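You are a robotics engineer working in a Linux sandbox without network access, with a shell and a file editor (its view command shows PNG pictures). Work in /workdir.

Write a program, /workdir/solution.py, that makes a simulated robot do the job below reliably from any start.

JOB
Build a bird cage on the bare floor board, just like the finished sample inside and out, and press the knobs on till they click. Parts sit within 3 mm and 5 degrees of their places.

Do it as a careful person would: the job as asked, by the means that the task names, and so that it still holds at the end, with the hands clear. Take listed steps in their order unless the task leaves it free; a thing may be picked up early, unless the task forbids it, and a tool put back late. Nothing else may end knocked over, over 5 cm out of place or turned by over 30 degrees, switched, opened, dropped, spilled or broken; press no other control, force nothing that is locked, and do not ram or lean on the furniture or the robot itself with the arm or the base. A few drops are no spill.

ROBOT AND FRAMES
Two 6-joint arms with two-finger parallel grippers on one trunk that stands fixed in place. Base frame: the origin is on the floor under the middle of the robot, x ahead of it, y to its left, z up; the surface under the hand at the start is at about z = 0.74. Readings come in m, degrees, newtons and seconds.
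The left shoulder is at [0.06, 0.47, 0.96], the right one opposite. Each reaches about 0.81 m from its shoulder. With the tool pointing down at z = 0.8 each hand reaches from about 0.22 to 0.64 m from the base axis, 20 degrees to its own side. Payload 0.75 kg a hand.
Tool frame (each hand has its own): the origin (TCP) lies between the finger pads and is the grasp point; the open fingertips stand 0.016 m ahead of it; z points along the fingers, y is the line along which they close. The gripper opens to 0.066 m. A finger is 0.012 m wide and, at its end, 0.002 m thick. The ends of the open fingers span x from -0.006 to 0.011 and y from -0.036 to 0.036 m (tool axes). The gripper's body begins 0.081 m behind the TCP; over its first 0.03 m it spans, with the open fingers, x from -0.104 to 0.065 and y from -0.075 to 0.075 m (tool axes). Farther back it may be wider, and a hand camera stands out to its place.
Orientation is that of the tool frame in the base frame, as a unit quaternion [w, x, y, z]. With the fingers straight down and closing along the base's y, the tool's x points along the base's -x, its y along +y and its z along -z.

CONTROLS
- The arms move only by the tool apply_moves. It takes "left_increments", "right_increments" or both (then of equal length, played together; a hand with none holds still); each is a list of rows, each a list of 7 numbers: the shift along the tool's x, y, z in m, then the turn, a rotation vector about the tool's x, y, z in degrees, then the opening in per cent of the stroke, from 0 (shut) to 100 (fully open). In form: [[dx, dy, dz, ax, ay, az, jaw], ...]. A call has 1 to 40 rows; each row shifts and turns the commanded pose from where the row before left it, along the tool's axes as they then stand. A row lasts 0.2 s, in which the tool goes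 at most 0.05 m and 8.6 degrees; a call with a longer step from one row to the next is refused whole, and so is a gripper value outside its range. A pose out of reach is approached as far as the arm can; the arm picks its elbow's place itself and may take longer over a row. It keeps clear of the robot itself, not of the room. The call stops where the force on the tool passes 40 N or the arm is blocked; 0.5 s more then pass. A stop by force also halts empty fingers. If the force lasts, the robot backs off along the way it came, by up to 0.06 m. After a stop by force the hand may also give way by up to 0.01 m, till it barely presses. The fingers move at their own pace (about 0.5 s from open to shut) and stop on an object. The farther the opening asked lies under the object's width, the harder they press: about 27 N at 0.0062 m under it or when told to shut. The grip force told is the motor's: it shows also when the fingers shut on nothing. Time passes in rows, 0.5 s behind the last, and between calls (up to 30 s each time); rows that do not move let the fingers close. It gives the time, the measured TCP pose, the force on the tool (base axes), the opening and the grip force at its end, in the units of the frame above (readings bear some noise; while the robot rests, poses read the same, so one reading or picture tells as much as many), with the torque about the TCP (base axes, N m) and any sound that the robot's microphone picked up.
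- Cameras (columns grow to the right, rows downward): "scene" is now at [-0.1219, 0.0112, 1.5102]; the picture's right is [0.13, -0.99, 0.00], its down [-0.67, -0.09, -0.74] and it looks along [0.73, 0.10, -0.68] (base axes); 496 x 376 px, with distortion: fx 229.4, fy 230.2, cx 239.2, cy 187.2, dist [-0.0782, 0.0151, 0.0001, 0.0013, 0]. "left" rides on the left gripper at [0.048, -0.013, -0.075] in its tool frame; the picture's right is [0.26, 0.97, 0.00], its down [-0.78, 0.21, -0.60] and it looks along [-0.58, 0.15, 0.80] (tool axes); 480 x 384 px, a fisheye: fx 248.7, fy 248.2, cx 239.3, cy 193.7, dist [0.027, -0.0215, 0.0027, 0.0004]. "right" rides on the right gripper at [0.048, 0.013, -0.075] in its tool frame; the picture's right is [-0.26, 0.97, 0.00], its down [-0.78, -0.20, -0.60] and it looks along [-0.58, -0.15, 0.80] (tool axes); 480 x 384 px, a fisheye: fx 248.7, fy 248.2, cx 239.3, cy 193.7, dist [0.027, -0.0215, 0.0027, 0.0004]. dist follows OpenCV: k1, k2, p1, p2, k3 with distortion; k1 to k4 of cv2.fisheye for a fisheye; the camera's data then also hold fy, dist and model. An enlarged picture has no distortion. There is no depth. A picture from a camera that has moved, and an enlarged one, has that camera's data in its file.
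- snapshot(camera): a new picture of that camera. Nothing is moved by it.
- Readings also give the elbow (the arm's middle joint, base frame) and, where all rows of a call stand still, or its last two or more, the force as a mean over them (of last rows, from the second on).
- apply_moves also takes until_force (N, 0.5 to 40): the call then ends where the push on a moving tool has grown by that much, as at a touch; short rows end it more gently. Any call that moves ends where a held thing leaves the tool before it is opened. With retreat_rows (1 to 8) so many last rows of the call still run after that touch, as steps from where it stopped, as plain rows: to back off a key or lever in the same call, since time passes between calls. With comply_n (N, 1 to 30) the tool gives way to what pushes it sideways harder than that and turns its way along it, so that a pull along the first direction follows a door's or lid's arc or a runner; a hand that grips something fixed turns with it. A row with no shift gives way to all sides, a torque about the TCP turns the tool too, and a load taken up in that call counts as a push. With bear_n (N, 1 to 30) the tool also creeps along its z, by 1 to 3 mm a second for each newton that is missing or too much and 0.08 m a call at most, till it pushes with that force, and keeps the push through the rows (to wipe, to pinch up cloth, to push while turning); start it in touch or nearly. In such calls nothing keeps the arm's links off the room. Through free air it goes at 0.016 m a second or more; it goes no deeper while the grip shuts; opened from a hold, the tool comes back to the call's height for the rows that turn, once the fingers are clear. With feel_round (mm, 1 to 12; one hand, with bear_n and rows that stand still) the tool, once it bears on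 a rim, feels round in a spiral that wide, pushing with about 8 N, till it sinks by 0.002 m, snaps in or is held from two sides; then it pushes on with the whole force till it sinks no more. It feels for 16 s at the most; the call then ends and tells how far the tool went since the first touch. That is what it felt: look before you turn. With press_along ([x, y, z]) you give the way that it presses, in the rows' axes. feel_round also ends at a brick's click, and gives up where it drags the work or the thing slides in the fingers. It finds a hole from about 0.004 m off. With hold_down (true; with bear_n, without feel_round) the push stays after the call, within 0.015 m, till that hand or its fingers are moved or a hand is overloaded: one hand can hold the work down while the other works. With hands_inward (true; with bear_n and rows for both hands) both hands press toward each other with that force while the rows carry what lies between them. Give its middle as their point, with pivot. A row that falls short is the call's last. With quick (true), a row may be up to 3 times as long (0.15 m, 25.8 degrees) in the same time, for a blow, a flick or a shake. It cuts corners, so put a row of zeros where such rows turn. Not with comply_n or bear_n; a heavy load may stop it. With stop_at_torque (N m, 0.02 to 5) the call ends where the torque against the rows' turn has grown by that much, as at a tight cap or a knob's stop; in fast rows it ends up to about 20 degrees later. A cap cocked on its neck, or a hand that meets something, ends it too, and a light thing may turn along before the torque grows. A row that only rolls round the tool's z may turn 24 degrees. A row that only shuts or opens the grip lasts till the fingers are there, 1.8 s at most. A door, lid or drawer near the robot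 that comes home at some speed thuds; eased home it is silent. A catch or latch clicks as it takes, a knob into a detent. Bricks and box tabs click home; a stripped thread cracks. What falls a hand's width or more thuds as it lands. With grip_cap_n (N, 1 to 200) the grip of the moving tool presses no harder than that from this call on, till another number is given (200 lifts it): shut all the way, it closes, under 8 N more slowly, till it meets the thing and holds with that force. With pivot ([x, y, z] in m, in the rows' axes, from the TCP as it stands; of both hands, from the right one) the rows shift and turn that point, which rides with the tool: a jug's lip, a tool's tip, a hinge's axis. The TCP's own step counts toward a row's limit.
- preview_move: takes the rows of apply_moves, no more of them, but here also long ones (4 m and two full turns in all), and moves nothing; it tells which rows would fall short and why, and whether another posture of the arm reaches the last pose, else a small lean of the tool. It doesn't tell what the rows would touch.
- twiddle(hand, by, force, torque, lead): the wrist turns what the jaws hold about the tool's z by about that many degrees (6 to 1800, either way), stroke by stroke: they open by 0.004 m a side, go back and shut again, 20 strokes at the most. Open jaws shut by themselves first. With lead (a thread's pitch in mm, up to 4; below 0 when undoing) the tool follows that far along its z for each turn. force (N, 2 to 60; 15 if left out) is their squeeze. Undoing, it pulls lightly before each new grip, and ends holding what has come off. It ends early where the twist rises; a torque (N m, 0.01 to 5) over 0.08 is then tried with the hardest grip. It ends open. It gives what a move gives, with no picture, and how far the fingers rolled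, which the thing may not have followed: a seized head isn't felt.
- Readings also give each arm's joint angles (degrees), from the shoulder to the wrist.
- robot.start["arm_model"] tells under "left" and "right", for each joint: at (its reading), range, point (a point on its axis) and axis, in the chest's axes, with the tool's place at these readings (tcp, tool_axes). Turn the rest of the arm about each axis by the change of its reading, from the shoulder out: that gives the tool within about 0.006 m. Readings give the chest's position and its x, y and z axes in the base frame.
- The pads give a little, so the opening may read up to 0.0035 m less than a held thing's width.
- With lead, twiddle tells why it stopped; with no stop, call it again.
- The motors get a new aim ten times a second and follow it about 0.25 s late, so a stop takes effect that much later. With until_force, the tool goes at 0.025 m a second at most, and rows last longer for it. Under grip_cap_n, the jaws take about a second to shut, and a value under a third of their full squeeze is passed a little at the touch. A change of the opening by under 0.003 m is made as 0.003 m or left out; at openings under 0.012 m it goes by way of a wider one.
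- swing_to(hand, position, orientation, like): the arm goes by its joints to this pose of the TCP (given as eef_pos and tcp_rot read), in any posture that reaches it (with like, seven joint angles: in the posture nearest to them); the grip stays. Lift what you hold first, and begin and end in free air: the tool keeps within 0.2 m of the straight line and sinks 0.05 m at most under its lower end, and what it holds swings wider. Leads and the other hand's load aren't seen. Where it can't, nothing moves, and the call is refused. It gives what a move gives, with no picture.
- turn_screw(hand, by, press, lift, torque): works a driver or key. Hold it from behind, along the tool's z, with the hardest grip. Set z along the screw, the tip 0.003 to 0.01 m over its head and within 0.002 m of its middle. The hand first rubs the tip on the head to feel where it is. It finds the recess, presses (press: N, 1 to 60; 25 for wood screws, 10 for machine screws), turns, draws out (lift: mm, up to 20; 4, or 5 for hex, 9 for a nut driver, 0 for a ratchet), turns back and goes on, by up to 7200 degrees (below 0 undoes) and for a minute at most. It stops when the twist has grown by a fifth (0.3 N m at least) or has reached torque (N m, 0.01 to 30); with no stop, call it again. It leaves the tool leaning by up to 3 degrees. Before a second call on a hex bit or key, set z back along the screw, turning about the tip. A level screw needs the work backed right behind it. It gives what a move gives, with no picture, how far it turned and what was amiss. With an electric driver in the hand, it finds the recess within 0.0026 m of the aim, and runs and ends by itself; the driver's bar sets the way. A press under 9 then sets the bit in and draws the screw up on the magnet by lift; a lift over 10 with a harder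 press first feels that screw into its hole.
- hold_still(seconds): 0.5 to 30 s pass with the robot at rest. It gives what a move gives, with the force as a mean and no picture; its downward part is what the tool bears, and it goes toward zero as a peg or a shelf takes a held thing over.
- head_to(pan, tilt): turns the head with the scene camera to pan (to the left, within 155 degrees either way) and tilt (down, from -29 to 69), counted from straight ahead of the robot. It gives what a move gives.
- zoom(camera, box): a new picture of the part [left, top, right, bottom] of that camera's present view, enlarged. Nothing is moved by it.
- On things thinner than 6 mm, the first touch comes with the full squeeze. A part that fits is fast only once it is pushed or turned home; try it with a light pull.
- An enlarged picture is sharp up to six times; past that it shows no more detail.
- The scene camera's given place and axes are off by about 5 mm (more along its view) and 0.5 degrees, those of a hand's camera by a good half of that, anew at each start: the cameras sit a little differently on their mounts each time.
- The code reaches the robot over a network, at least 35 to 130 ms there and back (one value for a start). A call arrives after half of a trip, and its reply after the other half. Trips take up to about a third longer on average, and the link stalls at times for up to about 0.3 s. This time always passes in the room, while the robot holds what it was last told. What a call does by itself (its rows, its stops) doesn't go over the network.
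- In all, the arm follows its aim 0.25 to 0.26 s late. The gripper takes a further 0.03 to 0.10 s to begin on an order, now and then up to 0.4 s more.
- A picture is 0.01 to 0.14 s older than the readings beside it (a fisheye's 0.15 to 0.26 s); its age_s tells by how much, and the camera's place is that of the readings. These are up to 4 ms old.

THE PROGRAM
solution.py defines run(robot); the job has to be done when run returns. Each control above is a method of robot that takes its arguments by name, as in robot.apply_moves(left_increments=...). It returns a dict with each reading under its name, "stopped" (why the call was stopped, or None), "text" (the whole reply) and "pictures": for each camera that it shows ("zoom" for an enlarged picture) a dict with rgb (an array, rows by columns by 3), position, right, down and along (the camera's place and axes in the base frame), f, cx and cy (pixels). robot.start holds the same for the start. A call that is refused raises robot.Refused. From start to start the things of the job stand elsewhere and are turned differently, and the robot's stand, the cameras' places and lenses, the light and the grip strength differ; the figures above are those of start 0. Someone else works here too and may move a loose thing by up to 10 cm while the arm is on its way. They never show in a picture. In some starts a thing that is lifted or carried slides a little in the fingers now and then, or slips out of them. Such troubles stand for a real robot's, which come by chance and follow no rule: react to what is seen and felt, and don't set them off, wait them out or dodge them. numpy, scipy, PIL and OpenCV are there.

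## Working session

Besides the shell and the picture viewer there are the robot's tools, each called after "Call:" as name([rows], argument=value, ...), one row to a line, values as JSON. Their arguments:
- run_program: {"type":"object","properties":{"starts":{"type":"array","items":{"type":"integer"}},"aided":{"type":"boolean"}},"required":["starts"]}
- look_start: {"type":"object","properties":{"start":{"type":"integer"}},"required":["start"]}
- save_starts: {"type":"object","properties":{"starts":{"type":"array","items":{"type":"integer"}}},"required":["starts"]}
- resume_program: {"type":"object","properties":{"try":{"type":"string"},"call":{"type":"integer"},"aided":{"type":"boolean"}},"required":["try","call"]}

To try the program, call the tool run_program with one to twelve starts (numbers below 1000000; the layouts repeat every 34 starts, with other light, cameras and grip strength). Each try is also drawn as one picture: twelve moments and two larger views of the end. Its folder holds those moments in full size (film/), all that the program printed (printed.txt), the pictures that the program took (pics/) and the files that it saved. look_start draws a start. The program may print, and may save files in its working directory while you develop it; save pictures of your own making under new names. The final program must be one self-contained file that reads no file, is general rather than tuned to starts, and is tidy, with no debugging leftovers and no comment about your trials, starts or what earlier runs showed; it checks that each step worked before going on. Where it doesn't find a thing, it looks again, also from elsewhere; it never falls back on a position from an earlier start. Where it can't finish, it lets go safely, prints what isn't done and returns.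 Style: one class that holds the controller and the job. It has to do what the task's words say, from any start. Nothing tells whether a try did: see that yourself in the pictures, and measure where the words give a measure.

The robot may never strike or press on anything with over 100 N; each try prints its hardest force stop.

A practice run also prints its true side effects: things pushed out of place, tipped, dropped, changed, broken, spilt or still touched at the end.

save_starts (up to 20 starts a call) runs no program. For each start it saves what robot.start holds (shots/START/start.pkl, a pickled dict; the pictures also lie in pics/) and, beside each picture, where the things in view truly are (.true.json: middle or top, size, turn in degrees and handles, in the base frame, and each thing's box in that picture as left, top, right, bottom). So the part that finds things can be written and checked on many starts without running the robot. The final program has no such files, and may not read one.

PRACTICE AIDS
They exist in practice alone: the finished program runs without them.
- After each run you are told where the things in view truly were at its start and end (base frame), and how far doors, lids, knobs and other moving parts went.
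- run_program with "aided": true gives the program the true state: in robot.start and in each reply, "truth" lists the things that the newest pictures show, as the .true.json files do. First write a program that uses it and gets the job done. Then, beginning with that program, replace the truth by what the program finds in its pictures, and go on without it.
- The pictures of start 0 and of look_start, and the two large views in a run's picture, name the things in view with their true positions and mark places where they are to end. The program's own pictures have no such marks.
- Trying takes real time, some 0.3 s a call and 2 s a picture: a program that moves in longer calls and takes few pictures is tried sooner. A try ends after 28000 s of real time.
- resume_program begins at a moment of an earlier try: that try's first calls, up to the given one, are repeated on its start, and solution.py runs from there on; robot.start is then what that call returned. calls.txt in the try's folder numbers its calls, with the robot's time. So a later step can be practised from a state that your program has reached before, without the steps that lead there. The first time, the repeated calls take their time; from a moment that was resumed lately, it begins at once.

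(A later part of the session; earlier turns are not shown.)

```bash
cd /workdir && cat src/d_grips.py src/g_plan.py
```

```text
# ---------------------------------------------------------------- how each thing is held

PINCH = np.array([0.0028, 0, 0.0055])  # the middle of the pads in the tool's frame
FINGERTIP = np.array([(-0.0012, 0, 0.0161), (0.0076, 0, 0.0161)])  # the corners of a fingertip
BACK_OFF, HOVER = 0.045, 0.012
ALL_ROUND = range(0, 360, 15)


def handling(kind, width, spare, points, azimuths, tilts, cost, uprights=(np.eye(4),), shallow=0, by_tips=False,
             squeeze=200, lift=30, depth=0, drop=0):
    """A thing's grips: at points, closing across each azimuth, leaning by each tilt, and either way round.

    The middle of the pads comes to the point, or with by_tips the lower corner of the fingertips. In mm: the thing's
    width there, how much wider the jaws open, how much nearer to the fingertips than usual it is held, how far it is
    lifted when taken, how deep it goes into its place, and how far it slides home by its own weight.
    """
    tools, costs = [], []
    for point, upright, azimuth, tilt, roll in itertools.product(points, uprights, azimuths, tilts, (0, 180)):
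        turn = about(2, azimuth) @ about(1, 180 - tilt) @ about(2, roll)
        middle = FINGERTIP[apply(turn, FINGERTIP)[:, 2].argmin()] if by_tips else PINCH + UP * shallow * MM
        tools.append(pose(np.multiply(point, MM)) @ upright @ turn @ pose(-middle))
        costs.append(cost(point, azimuth, tilt) if tilt > 0 or roll == 0 else np.inf)
    tools, costs = np.array(tools), np.array(costs)
    own = SHAPES[kind].middles, SHAPES[kind].halves
    free = least_gaps(tools[:, None] @ SHAPES["hand"].middles, SHAPES["hand"].halves, own, table=False) > 0.006
    free &= np.isfinite(costs)
    return SimpleNamespace(width=width * MM, opening=(width + spare) * MM, squeeze=squeeze, depth=depth * MM,
                           lift=lift * MM, drop=drop * MM, tools=tools[free], costs=costs[free])


def leaning(best, leeway):
    return lambda point, azimuth, tilt: ((tilt - best) / leeway) ** 2


def perch_cost(point, azimuth, tilt):
    """The fingers straddle the perch's bar, or else reach in under it from the side."""
    under = point[2] < 50
    return (tilt / 90) ** 2 + 0.7 * under if azimuth % 180 or (under and tilt >= 45) else np.inf


def wall_handlings(kind, half, offsets):
    """A wall is held by its top rail, and let go in its grooves before it is home: held lower down, its corners would
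    lever the posts over. Lying flat, it has to be taken by a stile, which is a weak grip."""
    return {kind: handling(kind, 6, 18, [(x, 0, 141) for x in offsets], (0, 180), range(0, 71, 10),
                           lambda point, azimuth, tilt: (point[0] / 55) ** 2 + (tilt / 70) ** 2,
                           lift=36, depth=POST_HEIGHT, drop=55),
            "lying " + kind: handling(kind, 12, 6, [(x, 0, z) for x in (6 - half, half - 6) for z in (52, 97)], (90, 270),
                                      range(0, 46, 15), lambda point, azimuth, tilt: 8 + (tilt / 30) ** 2,
                                      [about(0, a) @ shift(z=-1.6 * MM) for a in (90, -90)], by_tips=True)}


def hand_boxes(tools, width):
    """The boxes of a hand with its fingers so wide apart, for each pose of the tool."""
    parts = [(SHAPES["hand"], 0), (SHAPES["finger 1"], width / 2), (SHAPES["finger -1"], -width / 2)]
    return (tools[:, None] @ np.concatenate([shift(y=y) @ part.middles for part, y in parts]),
            np.concatenate([part.halves for part, _ in parts]))


def hand_gaps(grip, how, others, other_how):
    """The least gap between a hand at a grip and one at each of the other grips, as they open and back off in turn."""
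    def states(tools, way):
        return [hand_boxes(tools @ shift(z=z), width) for z, width in
                ((0, way.width), (0, way.opening), (-BACK_OFF / 3, way.opening))]

    ours, theirs = [heaped(*boxes) for boxes in states(grip[None], how)], states(others, other_how)
    return np.min([least_gaps(*theirs[j], ours[i], False, 0.02) for i, j in ((0, 0), (0, 1), (0, 2), (1, 0), (2, 0))], 0)


def cheapest(plans):
    return min(plans, key=lambda plan: plan.cost, default=SimpleNamespace(cost=np.inf))


HANDLING = {
    "perch": handling("perch", 11, 22, [(0, 0, 56), (0, 0, 28)], range(0, 360, 90), range(0, 91, 15), perch_cost, depth=TENON),
    "cup": handling("cup", 38, 22, [(0, 0, 26)], ALL_ROUND, range(0, 61, 15), leaning(0, 60), squeeze=10, depth=RECESS_DEPTH),
    "post": handling("post", 20, 16, [(0, 0, z) for z in (132, 105, 70)], range(0, 360, 90), range(15, 91, 15),
                     lambda point, azimuth, tilt: ((tilt - 40) / 80) ** 2 + 0.5 * (point[2] < 100), depth=TENON),
    "roof": handling("roof", 23, 24, [(0, 0, 27)], ALL_ROUND, range(0, 61, 15), leaning(0, 60), depth=PEG_TOP - POST_HEIGHT),
    "knob": handling("knob", 21, 20, [(0, 0, 13)], range(0, 360, 90), range(0, 121, 10), leaning(45, 80), shallow=5,
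                     depth=16),
    **wall_handlings("short wall", 62, range(-40, 41, 20)),
    **wall_handlings("long wall", 102, range(-75, 76, 25)),
    **wall_handlings("door wall", 102, range(-75, 76, 25)),
    # A part that is only to be laid down elsewhere, or handed to the other arm, may be taken in more ways.
    "lying knob": handling("knob", 24.5, 23.5, [(0, 0, 13)], ALL_ROUND, range(0, 71, 14), uprights=[about(1, -90)], shallow=5,
                           cost=lambda point, azimuth, tilt: (tilt / 80) ** 2 + abs(wrap(azimuth, 180)) / 60),
    "lying cup": handling("cup", 38, 22, [(0, 0, 8)], ALL_ROUND, range(75, 181, 15), leaning(150, 90), squeeze=10),
    "lying post": handling("post", 20, 16, [(0, 0, z) for z in (25, 75, 125)], range(0, 360, 90), range(30, 151, 15),
                           leaning(90, 80), shallow=5),
    "lying perch": handling("perch", 11, 18, [(0, 0, 24)], (0, 180), range(45, 151, 15), leaning(90, 80), shallow=6),
    "pressed knob": handling("knob", 6, 0, [(0, 0, KNOB_LENGTH - 0.5)], ALL_ROUND, range(8, 70, 10), leaning(15, 40),
                             by_tips=True, lift=5),
    # The board is dragged by the strip beside the cup's recess; fingers that spread in the recess can't turn it.
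    "board": handling("board", 55, 10, [(97.5, 0, 0)], (90, 270), range(0, 51, 10), leaning(0, 40), shallow=2.5),
    "hooked board": handling("board", 30, -24, [(*RECESS, -3)], ALL_ROUND, range(0, 46, 15), leaning(0, 35), shallow=6),
    "wall rack": handling("wall rack", 16, 20, [(x, y, 16) for x in (-45, 45) for y in (-115, -70, -35, 0)], (90, 270),
                          range(0, 61, 15), leaning(15, 60))}
STAGES = (("cup",), ("post", "perch"), ("short wall", "door wall", "long wall"), ("roof",), ("knob",))


def handlings(kind):
    return [HANDLING[name] for name in (kind, "lying " + kind) if name in HANDLING]


    # ------------------------------------------------------------ choosing grips and spots

    def stances(self, arm, places, grips, rise):
        """How awkward each grip is at each place, and the joints: backed off, at the place, half risen and risen."""
        tools = places[:, None] @ grips
        joints = self.joints_for(arm, np.stack([tools @ shift(z=-BACK_OFF), tools, shift(z=rise / 2) @ tools,
                                                shift(z=rise) @ tools], 2))
        cost = awkwardness(joints).max(-2)
        cost[np.abs(np.diff(joints, axis=-3)).max((-3, -1)) > 50] = np.inf
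        return cost.min(-1), np.take_along_axis(joints, cost.argmin(-1)[..., None, None, None], -2)[..., 0, :]

    def tightness(self, arm, joints, width, opening, obstacles):
        """A cost for each stance that grows as the arm comes near to things."""
        if not len(joints):
            return np.zeros(0)
        way = np.concatenate([joints, (joints[:, :2] + joints[:, 1:3]) / 2], 1)
        widths = np.tile([opening, opening, width, width, opening, width], len(way))
        gaps = self.gaps(arm, way.reshape(-1, 6), obstacles, widths, 0.018).reshape(len(way), -1)
        gaps = np.minimum(gaps.min(1), gaps[:, 0] / 2)
        return np.where(gaps > 0.0012, (np.maximum(0.009 - gaps, 0) / 0.005) ** 2, np.inf)

    def takes(self, arm, part, how, but=()):
        """The cost of taking a part where it is by each grip, and the stances."""
        (cost,), (joints,) = self.stances(arm, world(part)[None], how.tools, how.lift)
        able, obstacles = np.isfinite(cost), self.obstacles(arm, [part, *but], other_arm=False)
        cost[able] += how.costs[able] + self.tightness(arm, joints[able], how.width, how.opening, obstacles)
        return cost + self.chance.uniform(0, min(self.setbacks, 3), len(cost)), joints  # after failures, try other grips

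    def offers(self, part, how):
        """For each arm that can take a part, or already holds it, the grips with their costs and stances."""
        for arm in self.arms:
            if arm.held is part:
                return [(arm, inv(part.local)[None], np.zeros(1), arm.joints[None])]
        found = [(arm, *self.takes(arm, part, how)) for arm in self.arms if not arm.held]
        return [(arm, how.tools[np.isfinite(cost)], cost[np.isfinite(cost)], joints[np.isfinite(cost), 0])
                for arm, cost, joints in found if np.isfinite(cost).any()]

    def plan(self, part, how, offers, goals, rise, extra=0.0, but=None):
        """The best of the offered grips to take a part to one of the goals, each of which may cost extra."""
        best = SimpleNamespace(cost=np.inf, part=part)
        for arm, grips, taking, take in offers if len(goals) else ():
            obstacles = self.obstacles(arm, [part, but], other_arm=False)
            putting, put_down = self.stances(arm, shift(z=how.drop) @ goals, grips, rise - how.drop)
            total = putting + taking + np.reshape(extra, (-1, 1))
            order = np.argsort(total, axis=None)[:min(np.isfinite(total).sum(), 1500)]
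            for first in range(0, len(order), 20):
                goal, grip = np.unravel_index(order[first:first + 20], total.shape)
                if total[goal[0], grip[0]] > best.cost:
                    break
                cost = total[goal, grip] + self.tightness(arm, put_down[goal, grip], how.width, how.width + 0.01, obstacles)
                k = cost.argmin()
                if cost[k] < best.cost:
                    best = SimpleNamespace(cost=cost[k], arm=arm, part=part, how=how, grip=grips[grip[k]],
                                           goal=goals[goal[k]], start=world(part).copy(), place=None,
                                           take=take[grip[k]], hover=put_down[goal[k], grip[k], 3])
        return best

    @staticmethod
    def goals(place, board):
        """The poses that look the same as a part in its place, on a board with the given pose."""
        return board @ place.local @ about(2, np.arange(0, 360, place.symmetry))

    def plans_for(self, part, places):
        """A plan to take the part to each of the places."""
        how, plans = HANDLING[part.kind], []
        offers = self.offers(part, how)
        for place in places:
            goals = self.goals(place, world(self.board))[:None if place.kind == part.kind else 0]
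            plans.append(self.plan(part, how, offers, goals, how.depth + HOVER, but=place.part))
            plans[-1].place = place
        return plans

    def share_out(self, parts, places):
        """The plans that bring the parts to the places at the least cost, and that cost."""
        plans = [self.plans_for(part, places) for part in parts]
        cost = np.reshape([min(plan.cost, 20) + 99 * (plan.part.kind != plan.place.kind) for row in plans for plan in row],
                          (len(parts), len(places)))
        pairs = linear_sum_assignment(cost)
        return [plans[i][j] for i, j in zip(*pairs)], cost[pairs].sum()

    @staticmethod
    @contextmanager
    def supposing(moves):
        """Suppose for a while that parts have gone to other poses."""
        before = [(part, part.local) for part, _ in moves]
        for part, T in moves:
            put(part, T)
        yield
        for part, local in before:
            part.local = local

    def first_of(self, parts, places):
        """The plan to go on with: the one after which the rest is easiest."""
        def outlook(plan):
            with self.supposing([(plan.part, plan.goal)]):
                return 1.2 * plan.cost + self.share_out([part for part in parts if part is not plan.part],
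                                                        [place for place in places if place is not plan.place])[1]

        plans = self.share_out(parts, places)[0]
        return min([plan for plan in plans if np.isfinite(plan.cost)], key=outlook, default=plans[0])

    def placing(self, arm, place, boards):
        """How awkward each grip is at a place, for each pose of the board."""
        how = HANDLING[place.kind]
        goals = [shift(z=how.drop) @ self.goals(place, board)[::max(1, 45 // place.symmetry)] for board in boards]
        return np.array([self.stances(arm, poses, how.tools, how.depth + HOVER - how.drop)[0].min(0) for poses in goals])

    def puts(self, arm, part, places):
        """The cost of putting a part in the easiest of the places by each grip."""
        how = HANDLING[part.kind]
        goals = np.concatenate([self.goals(place, world(self.board))[::max(1, 90 // place.symmetry)] for place in places])
        cost, joints = self.stances(arm, shift(z=how.drop) @ goals, how.tools, how.depth + HOVER - how.drop)
        able, obstacles = np.isfinite(cost), self.obstacles(arm, [part], other_arm=False)
        cost[able] += self.tightness(arm, joints[able], how.width, how.width + 0.01, obstacles)
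        return cost.min(0) + how.costs

    def plan_handover(self, part, places):
        """A plan for one hand to hold a part out to the other, which takes it to a place or else hands it back."""
        usual, best = HANDLING[part.kind], SimpleNamespace(cost=np.inf)
        middle = middle_of(part)
        poses = np.array([pose(self.chance.uniform((0.3, -0.15, 0.88), (0.5, 0.15, 1.15)), turn) @ pose(-middle)
                          for turn in Rotation.from_quat(self.chance.standard_normal((700, 4))).as_matrix()])
        obstacles = boxes_of([thing for thing in self.things if thing is not part])
        poses = poses[self.room(part, poses, obstacles) > 0.05]
        puts = {arm.name: self.puts(arm, part, places) for arm in self.arms}
        for how in handlings(part.kind):
            for giver, grips, taking, take in self.offers(part, how):
                taker, first = self.other(giver), np.argsort(taking)[:16]
                gaps = np.array([hand_gaps(grip, how, usual.tools, usual) for grip in grips[first]])
                pairs = (taking[first, None] + np.minimum(puts[taker.name], puts[giver.name].min() + usual.costs + 5)
                         + np.where(gaps > 0.001, ((0.02 - gaps) / 0.012) ** 2, np.inf))
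                for i, j in zip(*np.unravel_index(np.argsort(pairs, axis=None)[:40], pairs.shape)):
                    if pairs[i, j] >= best.cost:
                        break
                    both = (grips[first[i]], usual.tools[j])
                    (giving, give), (getting, get) = [self.stances(arm, poses, grip[None], 0)
                                                      for arm, grip in zip((giver, taker), both)]
                    levers = sum(length(poses[:, :2, :3] @ (grip[:3, 3] - middle)) for grip in both)
                    total = (pairs[i, j] + giving[:, 0] + getting[:, 0] + 6 * levers
                             + 0.4 * length(np.nan_to_num(give[:, 0, 1] - take[first[i]]) * JOINT_SWEEP))
                    for k in np.argsort(total)[:6]:
                        if total[k] < best.cost and self.may_meet(giver, give[k, 0], get[k, 0], usual.opening, obstacles):
                            onward = SimpleNamespace(cost=0, arm=taker, part=part, how=usual, grip=both[1], start=poses[k],
                                                     take=get[k, 0, 0])
                            best = SimpleNamespace(cost=total[k], arm=giver, part=part, how=how, grip=both[0], onward=onward,
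                                                   start=world(part).copy(), take=take[first[i]], hover=give[k, 0, 1])
        return best

    def may_meet(self, giver, give, get, opening, obstacles):
        """Whether two arms in these stances are clear of the things and, but for their fingers, of each other."""
        (ours, halves), (theirs, _) = [self.arm_boxes(arm, joints[:2], opening)
                                       for arm, joints in ((giver, give), (self.other(giver), get))]
        fingers = sum(len(finger.shape.halves) for finger in giver.fingers)
        return all(least_gaps(one, halves, obstacles).min() > 0.03
                   and least_gaps(one[:, :-fingers], halves[:-fingers], heaped(two, halves)).min() > 0.02
                   for one, two in ((ours, theirs), (theirs, ours)))

    def onward(self, kind, spots, board, handover=np.inf):
        """How awkward it is to take a part from each of the spots to a place, on a board with the given pose."""
        how, cost = HANDLING[kind], np.full(len(spots), 12.0)
        for arm in self.arms if len(spots) else ():
            placing = np.min([self.placing(arm, place, [board])[0] for place in self.places
                              if place.kind == kind and not place.part], 0) + how.costs
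            cost = np.minimum(cost, (self.stances(arm, spots, how.tools, how.lift)[0] + np.minimum(placing, handover)).min(1))
        return cost

    @staticmethod
    def room(thing, poses, obstacles):
        """The gap between a thing in each pose and some boxes."""
        return least_gaps(poses[:, None] @ thing.shape.middles, thing.shape.halves, obstacles, False, 0.12)

    def on_table(self, poses, points):
        """How far inside the table's front edge the points lie, at the least, for each pose."""
        spots = poses @ np.c_[points, np.ones(len(points))].T
        return (spots[:, 0] - self.edge(spots[:, 1])).min(1)

    def plan_aside(self, part, way=(), anyhow=False):
        """A plan to lay a part on a free spot, out of the way of the cage, from where it can go to its place."""
        how = HANDLING["lying knob" if part.kind == "knob" else part.kind]
        spots = np.array([flat(*spot, 0, yaw) for *spot, yaw in
                          self.chance.uniform((0.27, -0.52, 0), (0.68, 0.55, 360), (2500, 3))])
        spots = spots @ (fallen_poses(part, len(spots), self.chance) if anyhow else RESTS[part.kind])
        spots[:100, :2, 3] = world(part)[:2, 3]
        room = self.room(part, spots, boxes_of([thing for thing in self.things if thing is not part]))
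        room = np.minimum(room, self.room(part, spots, swept(self.board, [self.site])) - 0.04)
        room = np.minimum(room, self.room(part, spots, way)) if len(way) else room
        inside = self.on_table(spots, corners([frame("", kind=part.kind)]))
        good = np.flatnonzero((room > 0.018) & (inside > 0.02))[:300]
        extra = (self.onward(part.kind, spots[good], self.site) + (np.maximum(0.08 - room[good], 0) / 0.04) ** 2
                 + np.maximum(0.05 - inside[good], 0) / 0.03 + 2 * length(spots[good, :2, 3] - world(part)[:2, 3]))
        if anyhow:
            extra = 100 * (spots[good, 2, :3] @ middle_of(part) + spots[good, 2, 3])
        return self.plan(part, how, self.offers(part, how), spots[good], how.lift, extra)

    def hemmed_in(self):
        """The knobs that can't be taken well once the cage stands."""
        parts, places = [sorted((thing for thing in group if thing.kind != "knob"), key=lambda thing: thing.kind)
                         for group in (self.parts, self.places)]
        with self.supposing([(part, world(place)) for part, place in zip(parts, places)]):
            return [knob for knob in self.loose_and_small() if knob.kind == "knob"
                    and self.room(knob, world(knob)[None], boxes_of([self.board]))[0] < 0.11
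                    and min(self.takes(arm, knob, HANDLING["lying knob"])[0].min() for arm in self.arms) > 2]

    def loose_and_small(self):
        return [part for part in self.parts if part in self.things and part.parent is None and part.kind in ("knob", "cup")]

    def sweep(self, thing, goal, how=None):
        """Poses along which a thing can be dragged to a goal, the small things in that way, and a cost."""
        small, start = self.loose_and_small(), world(thing)
        large = boxes_of([other for other in self.things if other not in small and not rides_on(other, thing)])
        twist, count = difference(goal, start), 60
        vias = twist * self.chance.uniform(0, 1, (count, 2))[:, [0, 0, 0, 1, 1, 1]]
        vias[:, :2] += self.chance.normal(0, 0.045, (count, 2))
        vias[0] = twist / 2
        paths = np.array([[nudged(start, t) for t in np.vstack([np.linspace(0, via, 9), np.linspace(via, twist, 9)[1:]])]
                          for via in vias])
        poses = paths.reshape(-1, 4, 4)
        room = self.room(thing, poses, large).reshape(count, -1)
        hits = np.array([self.room(thing, poses, boxes_of([other])).reshape(count, -1)[:, 1:].min(1) < 0.01 for other in small])
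        cost = (np.maximum(np.minimum(room[:, 0] - 0.002, 0.012) - room.min(1), 0) / 0.003 + np.sum(hits, 0)
                + 3 * (length(vias[:, :2]) + length(vias[:, :2] - twist[:2])))
        cost += 100 * np.maximum(0.06 - self.on_table(poses, np.zeros((1, 3))).reshape(count, -1).min(1), 0)
        if how:
            awkward = np.min([(self.stances(arm, poses, how.tools, how.lift)[0] + how.costs).min(1) for arm in self.arms], 0)
            cost += 0.5 * np.minimum(awkward, 8).reshape(count, -1).max(1)
        k = cost.argmin()
        return SimpleNamespace(path=paths[k], cost=cost[k], in_way=[other for other, hit in zip(small, hits) if hit[k]])

    def best_site(self, thing, poses, cost):
        """Of the poses with their costs, the best one to drag a thing to."""
        cost = cost + 0.6 * sum(self.room(thing, poses, boxes_of([other])) < 0.01 for other in self.loose_and_small())
        return poses[min(np.argsort(cost)[:8], key=lambda k: cost[k] + 0.5 * self.sweep(thing, poses[k]).cost)]

    def free_sites(self, thing, poses, feet):
        """Those of the poses in which a thing is clear of the other large things, with its feet on the table."""
        small = self.loose_and_small()
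        large = boxes_of([other for other in self.things if other not in small and not rides_on(other, thing)])
        poses = poses[(self.room(thing, poses, large) > 0.02) & (self.on_table(poses, feet) > 0.006)]
        if not len(poses):
            raise RuntimeError(f"there is no room for the {thing.name} within reach")
        return poses

    def building_site(self):
        """A pose of the board in which the arms reach all its places."""
        boards = np.array([flat(x, y, 0, yaw) @ RESTS["board"] for x in np.arange(0.36, 0.5, 0.02)
                           for y in np.arange(-0.1, 0.19, 0.025) for yaw in range(0, 360, 15)])
        boards = self.free_sites(self.board, boards, FEET)
        boards = boards[np.argsort(boards[:, 0, 3] + 0.3 * np.abs(boards[:, 1, 3] - 0.04))[:260]]
        cost = (0.8 + self.pulls ** 2 / 6) * length(rotvec(boards @ inv(world(self.board))))
        for kind in sorted({place.kind for place in self.places}):
            how, parts = HANDLING[kind], [part for part in self.parts if part.kind == kind and part in self.things]
            # Taking a part is counted no dearer than laying it aside first.
            taking = [np.min([how.costs + 4] + [self.takes(arm, part, how, self.parts)[0] for part in parts], 0)
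                      for arm in self.arms]
            for place in self.places:
                if place.kind == kind and kind != "cup":
                    cost += np.minimum(15, np.min([(self.placing(arm, place, boards) + grips).min(1)
                                                   for arm, grips in zip(self.arms, taking)], 0))
        return self.best_site(self.board, boards, cost)

    def rack_site(self, part):
        """A pose of its rack from which a part can go to its place more easily; None if there is none."""
        rack, spread = part.parent, np.array([0.04, 0.04, 0, 0, 0, 15 * DEG])
        racks = np.array([nudged(world(rack), twist) for twist in self.chance.standard_normal((400, 6)) * spread])
        racks = self.free_sites(rack, racks, corners([frame("", kind=rack.kind)]) * 0.7)
        away = np.array([self.displacement(T, rack.home) for T in racks])
        now, *cost = self.onward(part.kind, np.array([world(part), *racks @ part.local]), world(self.board), 4)
        return self.best_site(rack, racks, cost + away + (away > 1)) if min(cost + away) + 1.5 < now else None

    def pinch_site(self):
        """A pose to which the board can be hooked, without turning, to be pinched more easily; None if there is none."""
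        how, steps = HANDLING["board"], np.arange(-0.2, 0.21, 0.02)
        boards = self.free_sites(self.board, np.array([shift(x, y) for x in steps for y in steps]) @ world(self.board), FEET)
        away, cost = length(boards[:, :2, 3] - self.site[:2, 3]), []
        for T in [world(self.board), *boards[np.argsort(away)[:80]]]:
            with self.supposing([(self.board, T)]):
                cost.append(min(self.takes(arm, self.board, how, self.loose_and_small())[0].min() for arm in self.arms))
        if min(cost) + 2 < cost[0]:
            return self.best_site(self.board, boards[np.argsort(away)[:80]], cost[1:] + 10 * np.sort(away)[:80])
        return None

    @staticmethod
    def displacement(T, home):
        """How far a rack stands from its own pose; up to 1, it may be left so."""
        off = difference(T, home)
        return max(length(off[:3]) / 0.03, length(off[3:]) / (15 * DEG))

    def plan_pull(self, thing, how, path):
        """The arm and grip that drag a thing best, and farthest, along a path."""
        best = SimpleNamespace(cost=np.inf)
        for arm in self.arms:
            awkward, joints = self.stances(arm, path, how.tools, how.lift)
            awkward[1:][np.abs(np.diff(joints[:, :, 1], axis=0)).max(-1) > 30] = np.inf
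            cost = np.maximum.accumulate(awkward) + how.costs + np.linspace(10, 0, len(path))[:, None]
            cost[:2] = np.inf
            obstacles = self.obstacles(arm, self.group_of(thing), other_arm=False)
            taking = self.takes(arm, thing, how)[0]
            for grip in np.argsort(cost.min(0) + taking)[:25]:
                able = np.isfinite(np.maximum.accumulate(awkward[:, grip]))
                tight = np.full(len(path), np.inf)
                tight[able] = self.tightness(arm, joints[able, grip], how.width, how.width, obstacles)
                total = cost[:, grip] + np.maximum.accumulate(tight) + taking[grip]
                if total.min() < best.cost:
                    best = SimpleNamespace(cost=total.min(), arm=arm, part=thing, how=how, grip=how.tools[grip],
                                           start=path[0], take=joints[0, grip, 0], path=path[1:total.argmin() + 1])
        return best
```

```bash
cd /workdir && cat src/f_look.py
```

```text
    # ------------------------------------------------------------ looking

    def scenery(self):
        return self.things + self.arms[0].body + self.arms[1].body

    @staticmethod
    def view_of(camera, lens):
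        view = SimpleNamespace(lens=lens, camera=camera, rgb=lens["rgb"].astype(np.float32))
        tint = colour_cast(view) if len(camera.tints) < 9 else None
        if tint is not None:
            camera.tints.append(tint)
            camera.tint = np.median(camera.tints, 0)
        return view

    def picture(self, camera, points=None, margin=0.02):
        """A new view, enlarged round the points where that gains something."""
        whole = SimpleNamespace(lens=camera.lens, camera=camera)
        size, half = np.array(camera.lens["rgb"].shape[1::-1]), np.inf
        if points is not None:
            uv = np.clip(pixels(whole, points), 0, size)
            scale = camera.lens["f"] / length(np.mean(points, 0) - world(camera)[:3, 3])
            half = max(np.ptp(uv, axis=0).max() / 2 + margin * scale, 0.045 * scale, 40)
        if half < 135:
            middle = np.clip((uv.min(0) + uv.max(0)) / 2, half, size - half)
            box = np.r_[middle - half, middle + half].astype(int).tolist()
            lens = self.call("zoom", camera=camera.name, box=box)["pictures"]["zoom"]
        else:
            lens = self.call("snapshot", camera=camera.name)["pictures"][camera.name]
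        for arm in self.arms:
            if arm.camera is camera:
                self.refine_joints(arm, lens_pose(lens) @ inv(arm.bracket), 0.02)
        return self.view_of(camera, lens)

    def shows(self, camera, points, but=()):
        """Which of the points a camera sees, through the given things if need be."""
        whole = SimpleNamespace(lens=camera.lens, camera=camera, rgb=camera.lens["rgb"])
        eye = world(camera)[:3, 3]
        depth = cast([thing for thing in self.scenery() if thing not in but], eye, unit(points - eye)).depth
        return in_picture(whole, points, 15) & (depth > length(points - eye) - 0.012)

    def match(self, views, targets, least=None):
        """Fit the targets to the views; the belief stays as it was unless the first of them matches well."""
        memory = remember(self.belief)
        result = fit(self.belief, views, self.scenery(), targets)
        result.good = (result.match[targets[0].name] > (least or fair_match(targets[0]))
                       and result.strain < (12 if result.overall > 0.7 else 7))
        if not result.good:
            recall(self.belief, memory)
        return result

    def best_of(self, group, poses, views, place, turn, least=0.42, lead_by=0):
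        """Try poses for the first of a group of things, each with so much doubt, and keep the one that fits best.

        It has to have so many more marks on edges than the least share of them; else the belief stays as it was.
        """
        lead, best, most = group[0], None, lead_by
        loosen(self.belief, lead, 0, 0)
        memory = remember(self.belief)
        for T in poses:
            put(lead, T)
            loosen(self.belief, lead, place, turn, afresh=True)
            result = fit(self.belief, views, self.scenery(), group)
            counts = np.array([result.count[thing.name] for thing in group])
            hits = counts @ [result.match[thing.name] for thing in group]
            if hits - least * (counts.sum() + 8) > most:
                best, most = remember(self.belief), hits - least * (counts.sum() + 8)
            recall(self.belief, memory)
        if best:
            recall(self.belief, best)
        return most if best else 0

    def viewpoints(self, arm, points, distance, preference=None, but=(), keep_off=None):
        """Joint angles, the best first, from which the hand's camera sees the points well."""
        count, middle = 3000, points.mean(0)
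        turns = (about(2, self.chance.uniform(-180, 180, count)) @ about(1, self.chance.uniform(110, 175, count))
                 @ about(2, self.chance.uniform(-180, 180, count)))
        ways, ranges = turns[:, :3, 2].copy(), distance * self.chance.uniform(1, 1.5, count)
        eyes = middle - ways * ranges[:, None]
        tools = turns @ about(1, 20) @ about(0, -5 * arm.side)
        tools[:, :3, 3] = eyes - tools[:, :3, :3] @ arm.camera.local[:3, 3]
        joints = self.joints_for(arm, tools)[:, 0]
        cost = awkwardness(joints) + 0.7 * length((joints - arm.joints) * JOINT_SWEEP) + 2 * ranges / distance
        cost = np.nan_to_num(cost + (preference(ways, joints) if preference else 0), nan=np.inf, posinf=np.inf)
        order = [k for k in np.argsort(cost)[:500] if np.isfinite(cost[k])]
        obstacles = self.obstacles(arm)
        if keep_off is not None:
            obstacles = [np.concatenate(pair) for pair in zip(obstacles, keep_off)]
        order = np.array(order, int)[self.loaded_gaps(arm, joints[order], obstacles) > 0.03][:40] if order else []
        if not len(order):
            return []
        blockers = [thing for thing in self.things + self.other(arm).body if thing not in but]
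        for k in order:
            depth = cast(blockers, eyes[k], unit(points - eyes[k])).depth
            cost[k] += 5 * np.mean(depth < length(points - eyes[k]) - 0.012)
        return joints[order[np.argsort(cost[order])]]

    def go_to_see(self, arm, points, distance=0.2, **wishes):
        for joints in self.viewpoints(arm, points, distance, **wishes)[:3]:
            if self.route(arm, joints) is not None:
                self.travel(arm, joints)
                return True
        return False

    # ------------------------------------------------------------ finding the things

    def missing(self):
        return [thing for thing in self.kit if thing.parent is None and thing not in self.things]

    def forget(self, lead):
        self.things = [thing for thing in self.things if not rides_on(thing, lead)]
        self.stale = True

    def lose(self, part):
        """Take it that a part has left the fingers, its rack or its place, and may now lie any way."""
        attach(part, None)
        self.forget(part)
        self.fallen.append(part)
        for place in self.places:
            place.part = None if place.part is part else place.part

    def clear_of(self, lead, T, others):
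        """Whether a thing could stand at this pose without going through the others."""
        return self.room(lead, T[None], boxes_of(others))[0] > -0.008

    def find(self, lead, views):
        """Look for a thing that rests on the table as usual, with those that ride on it."""
        group, known, others = self.group_of(lead), list(self.things), self.scenery()
        small = np.ptp(corners(group), axis=0).max() < 0.08
        self.things += group
        loosen(self.belief, lead, 0, 0)
        memory = remember(self.belief)
        for view in views:
            starts = about(2, self.chance.uniform(0, 360, 20000)) @ RESTS[lead.kind]
            poses = likely_poses([view], [unexplained(view, others)], group, starts, (1, 1, 0, 0, 0, 1), self.chance)
            poses = [T for T, _ in poses if not small or self.clear_of(lead, T, known)]
            if lead.kind == "knob":
                poses = [turned_round for T in poses for turned_round in spun(lead, T)]
            if self.best_of(group, poses, [view], *(((4, 4, 0), (0, 0, 20)) if small else ((7, 7, 0), (0, 0, 4)))):
                found = world(lead).copy()
                recall(self.belief, memory)
                put(lead, found)
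                loosen(self.belief, lead, (4, 4, 0) if small else (8, 8, 0), (0, 0, 15 if small else 2), afresh=True)
                if self.match([self.picture(view.camera, corners(group))], group, 0.5).good:
                    return
        self.forget(lead)

    def guesses(self, part, views):
        """Poses in which a fallen part would explain colours in the views, on the table or on top of things."""
        starts = fallen_poses(part, 20000, self.chance)
        tops = [0, 0, 0, 0, 0.008, 0.02, 0.02] + [0.02 + ROOF_TOP * MM] * len(self.placed("roof"))
        starts[:, 2, 3] += self.chance.choice(tops, len(starts))
        likes = [unexplained(view, self.scenery()) for view in views]
        freedom = np.array([1, 1, 1, 1, 1, 1] if len(views) > 1 else [1, 1, 0.2, 0.3, 0.3, 1])
        return likely_poses(views, likes, [part], starts, freedom, self.chance)

    def seats_near(self, part):
        """The seats, in its rack or on the board, that a part is near to: their poses and places, the nearest first."""
        seats = [(T, place) for place in self.places if place.kind == part.kind and not place.part
                 for T in self.goals(place, world(self.board))]
        seats += [(world(part.rack) @ part.racked, None)] if part.rack in self.things else []
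        offs = [difference(T, world(part)) * (1, 1, 0.3, 0.03, 0.03, 0.03) for T, _ in seats]
        return [seats[k] for k in np.argsort([length(off) for off in offs]) if length(offs[k]) < 0.04]

    def find_fallen(self, part, views):
        """Look closely for a part that may lie any way: where it was last, and where the views show its colours."""
        last, middle, small = world(part).copy(), middle_of(part), part.kind in ("knob", "cup")
        seats = [T for T, _ in self.seats_near(part)[:1]]
        under = seats or [shift(z=TABLE_Z - samples(part)[:, 2].min()) @ last]
        leads = [(T, 0.7) for T in under if T[0, 3] > self.edge(T[1, 3])]
        leads += [guess for view in views for guess in self.guesses(part, [view])]
        leads = [(T, worth - 0.6 * length((T - last)[:2, 3])) for T, worth in leads]
        tried = []
        for rough, worth in sorted(leads, key=lambda lead: -lead[1]):
            if worth < 0.1 or len(tried) > 2 or any(length(apply(rough, middle) - spot) < 0.06 for spot in tried):
                continue
            tried.append(apply(rough, middle))
            points = samples(part, rough)
            for arm in self.arms:
                if not arm.held and self.go_to_see(arm, points, 0.2 if small else 0.25, but=[self.board]):
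                    break
            close = self.views_of(points, self.things, 0.1)[::-1]
            poses = [T for k in range(len(close)) for T, _ in self.guesses(part, close[k:] + close[:k])[:2 if small else 4]]
            if small:
                stands = [np.eye(4), about(1, 180), *(about(2, np.arange(0, 360, 45)) @ about(1, 90))]
                poses = [pose(apply(T, middle)) @ stand @ pose(-middle) for T in poses for stand in stands]
            poses += [T @ shift(z=z) @ about(0, angle) for T in seats for z in (0, 0.007, 0.014) for angle in (0, -7, 7)]
            self.things.append(part)
            if self.best_of([part], poses, close, 4, 15 if small else 4, fair_match(part) + 0.1, 25):
                self.fallen = [other for other in self.fallen if other is not part]
                return self.count_in(part)
            self.things.remove(part)
        return None

    def count_in(self, part):
        """Take a part that is found sitting in its rack or in a free place as seated there."""
        for T, place in self.seats_near(part)[:1]:
            off = np.abs(difference(T, world(part)))
            if off[:3].max() < 0.003 and off[3:5].max() < 5 * DEG and off[5] < 16 * DEG:
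                self.seat(part, self.board if place else part.rack, T)
                if place:
                    place.part = part

    def look_for_missing(self, views, whole=()):
        for lead in self.missing():
            if lead not in self.fallen and lead.kind in RESTS:
                self.find(lead, views if lead.kind in ("knob", "cup") else [*whole, *views])
        for part in self.missing():
            if part in self.parts and self.site is not None and self.board in self.things:
                self.find_fallen(part, views)

    def table_view(self, low, high):
        spots = np.array([(x, y, TABLE_Z) for x in (0.22, 0.88) for y in (low, high)])
        return self.picture(self.head, spots, 0)

    def table_views(self):
        return [self.table_view(y - 0.2, y + 0.2) for y in (0.0, -0.36, 0.36)]

    def misplaced(self, views):
        """The large things on the table that don't show where they are believed to be."""
        out = []
        for lead in self.kit:
            if lead.parent is None and lead in self.things and lead not in [self.sample] + self.loose_and_small():
                memory = remember(self.belief)
                loosen(self.belief, lead, (1, 1, 0), (0, 0, 0.5))
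                result = fit(self.belief, views, self.scenery(), [lead])
                recall(self.belief, memory)
                if result.count[lead.name] > 9 and result.match[lead.name] < 0.35:
                    out.append(lead)
        return out

    def review(self):
        """Check that the large things are where they are believed to be, and look for whatever has gone astray."""
        if self.stale or self.misplaced(self.table_views()):
            self.gather()

    def gather(self):
        """With the arms out of the way, look over the table for the things whose places aren't known."""
        for arm in self.arms:
            self.park(arm)
        views = self.table_views()
        for lead in self.misplaced(views):
            self.forget(lead)
        self.look_for_missing(views, [self.table_view(-0.5, 0.55)])
        self.stale = False

    def search(self):
        """Look for the missing things with the hands' cameras, at the spots that the head doesn't see."""
        spots = np.array([(x, y, TABLE_Z + 0.01) for x in np.arange(0.27, 0.75, 0.025) for y in np.arange(-0.6, 0.6, 0.025)])
        spots = spots[least_gaps(np.array([[pose(spot)] for spot in spots]), np.zeros((1, 3)), boxes_of(self.things)) > 0.008]
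        spots = spots[~self.shows(self.head, spots)]
        while len(spots) and self.missing():
            near = length(spots[:, None] - spots) < 0.09
            patch = near[near.sum(1).argmax()]
            arm = self.arms[int(spots[patch, 1].mean() < 0)]
            if self.go_to_see(arm, spots[patch], 0.22):
                patch |= self.shows(arm.camera, spots) & (length(spots - world(arm.camera)[:3, 3]) < 0.35)
                self.look_for_missing([self.picture(arm.camera)])
            spots = spots[~patch]
        self.stale = False

    def look_round(self):
        """Place the hands' cameras by the fingers that they see, and turn the head to the table."""
        for arm in self.arms:
            self.match([self.view_of(arm.camera, arm.camera.lens)], arm.fingers)
            loosen(self.belief, arm.camera, (0.15, 0.15, 0.6), 0, world(arm.tool))
            self.swing(arm, self.parking(arm))
        self.call("head_to", pan=0, tilt=48)
        lens = self.call("snapshot", camera="scene")["pictures"]["scene"]
        self.head = self.new_camera("scene", lens)
        loosen(self.belief, self.head, (5, 5, 8), 0.5, world(self.head))
        self.edge = table_edge(self.view_of(self.head, lens))

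    def calibrate(self, arm):
        """Find the joints' errors from views of the known things, taken in postures that differ much."""
        def sameness(_, joints):
            visited = [self.parking(arm)] + arm.visited
            return -np.minimum(length((joints[:, None] - visited) * (2, 1, 1, 1, 1, 0.5)).min(1), 90) / 30

        while len(arm.visited) < 4:
            if not self.go_to_see(arm, corners([self.board]), 0.28, preference=sameness):
                raise RuntimeError(f"the {arm.name} hand gets no view of the board")
            targets = [thing for thing in self.kit if thing in self.things and thing.kind != "knob"]
            if not self.match([self.picture(arm.camera)], targets).good:
                raise RuntimeError("the board isn't where it was")
            arm.visited.append(arm.joints)
        self.park(arm)

    def seat(self, part, holder, T):
        """Take it that the part sits in its holder at this pose, but for its play."""
        part.parent = holder
        put(part, T)
        place, turn = PLAY[part.kind.split()[-1]]
        loosen(self.belief, part, place, turn, T, afresh=True)
        if holder.kind == "wall rack":
            loosen(self.belief, part, (2, 0, 0), (2, 0, 0), T)

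    def views_of(self, points, but=(), margin=0.02):
        """Views from all cameras that have a fair share of the points in sight."""
        views = []
        for camera in [self.head] + [arm.camera for arm in self.arms]:
            seen = self.shows(camera, points, but)
            if seen.mean() > 0.25 and (camera is self.head or length(world(camera)[:3, 3] - points.mean(0)) < 0.42):
                views.append(self.picture(camera, points[seen], margin))
        return views
```

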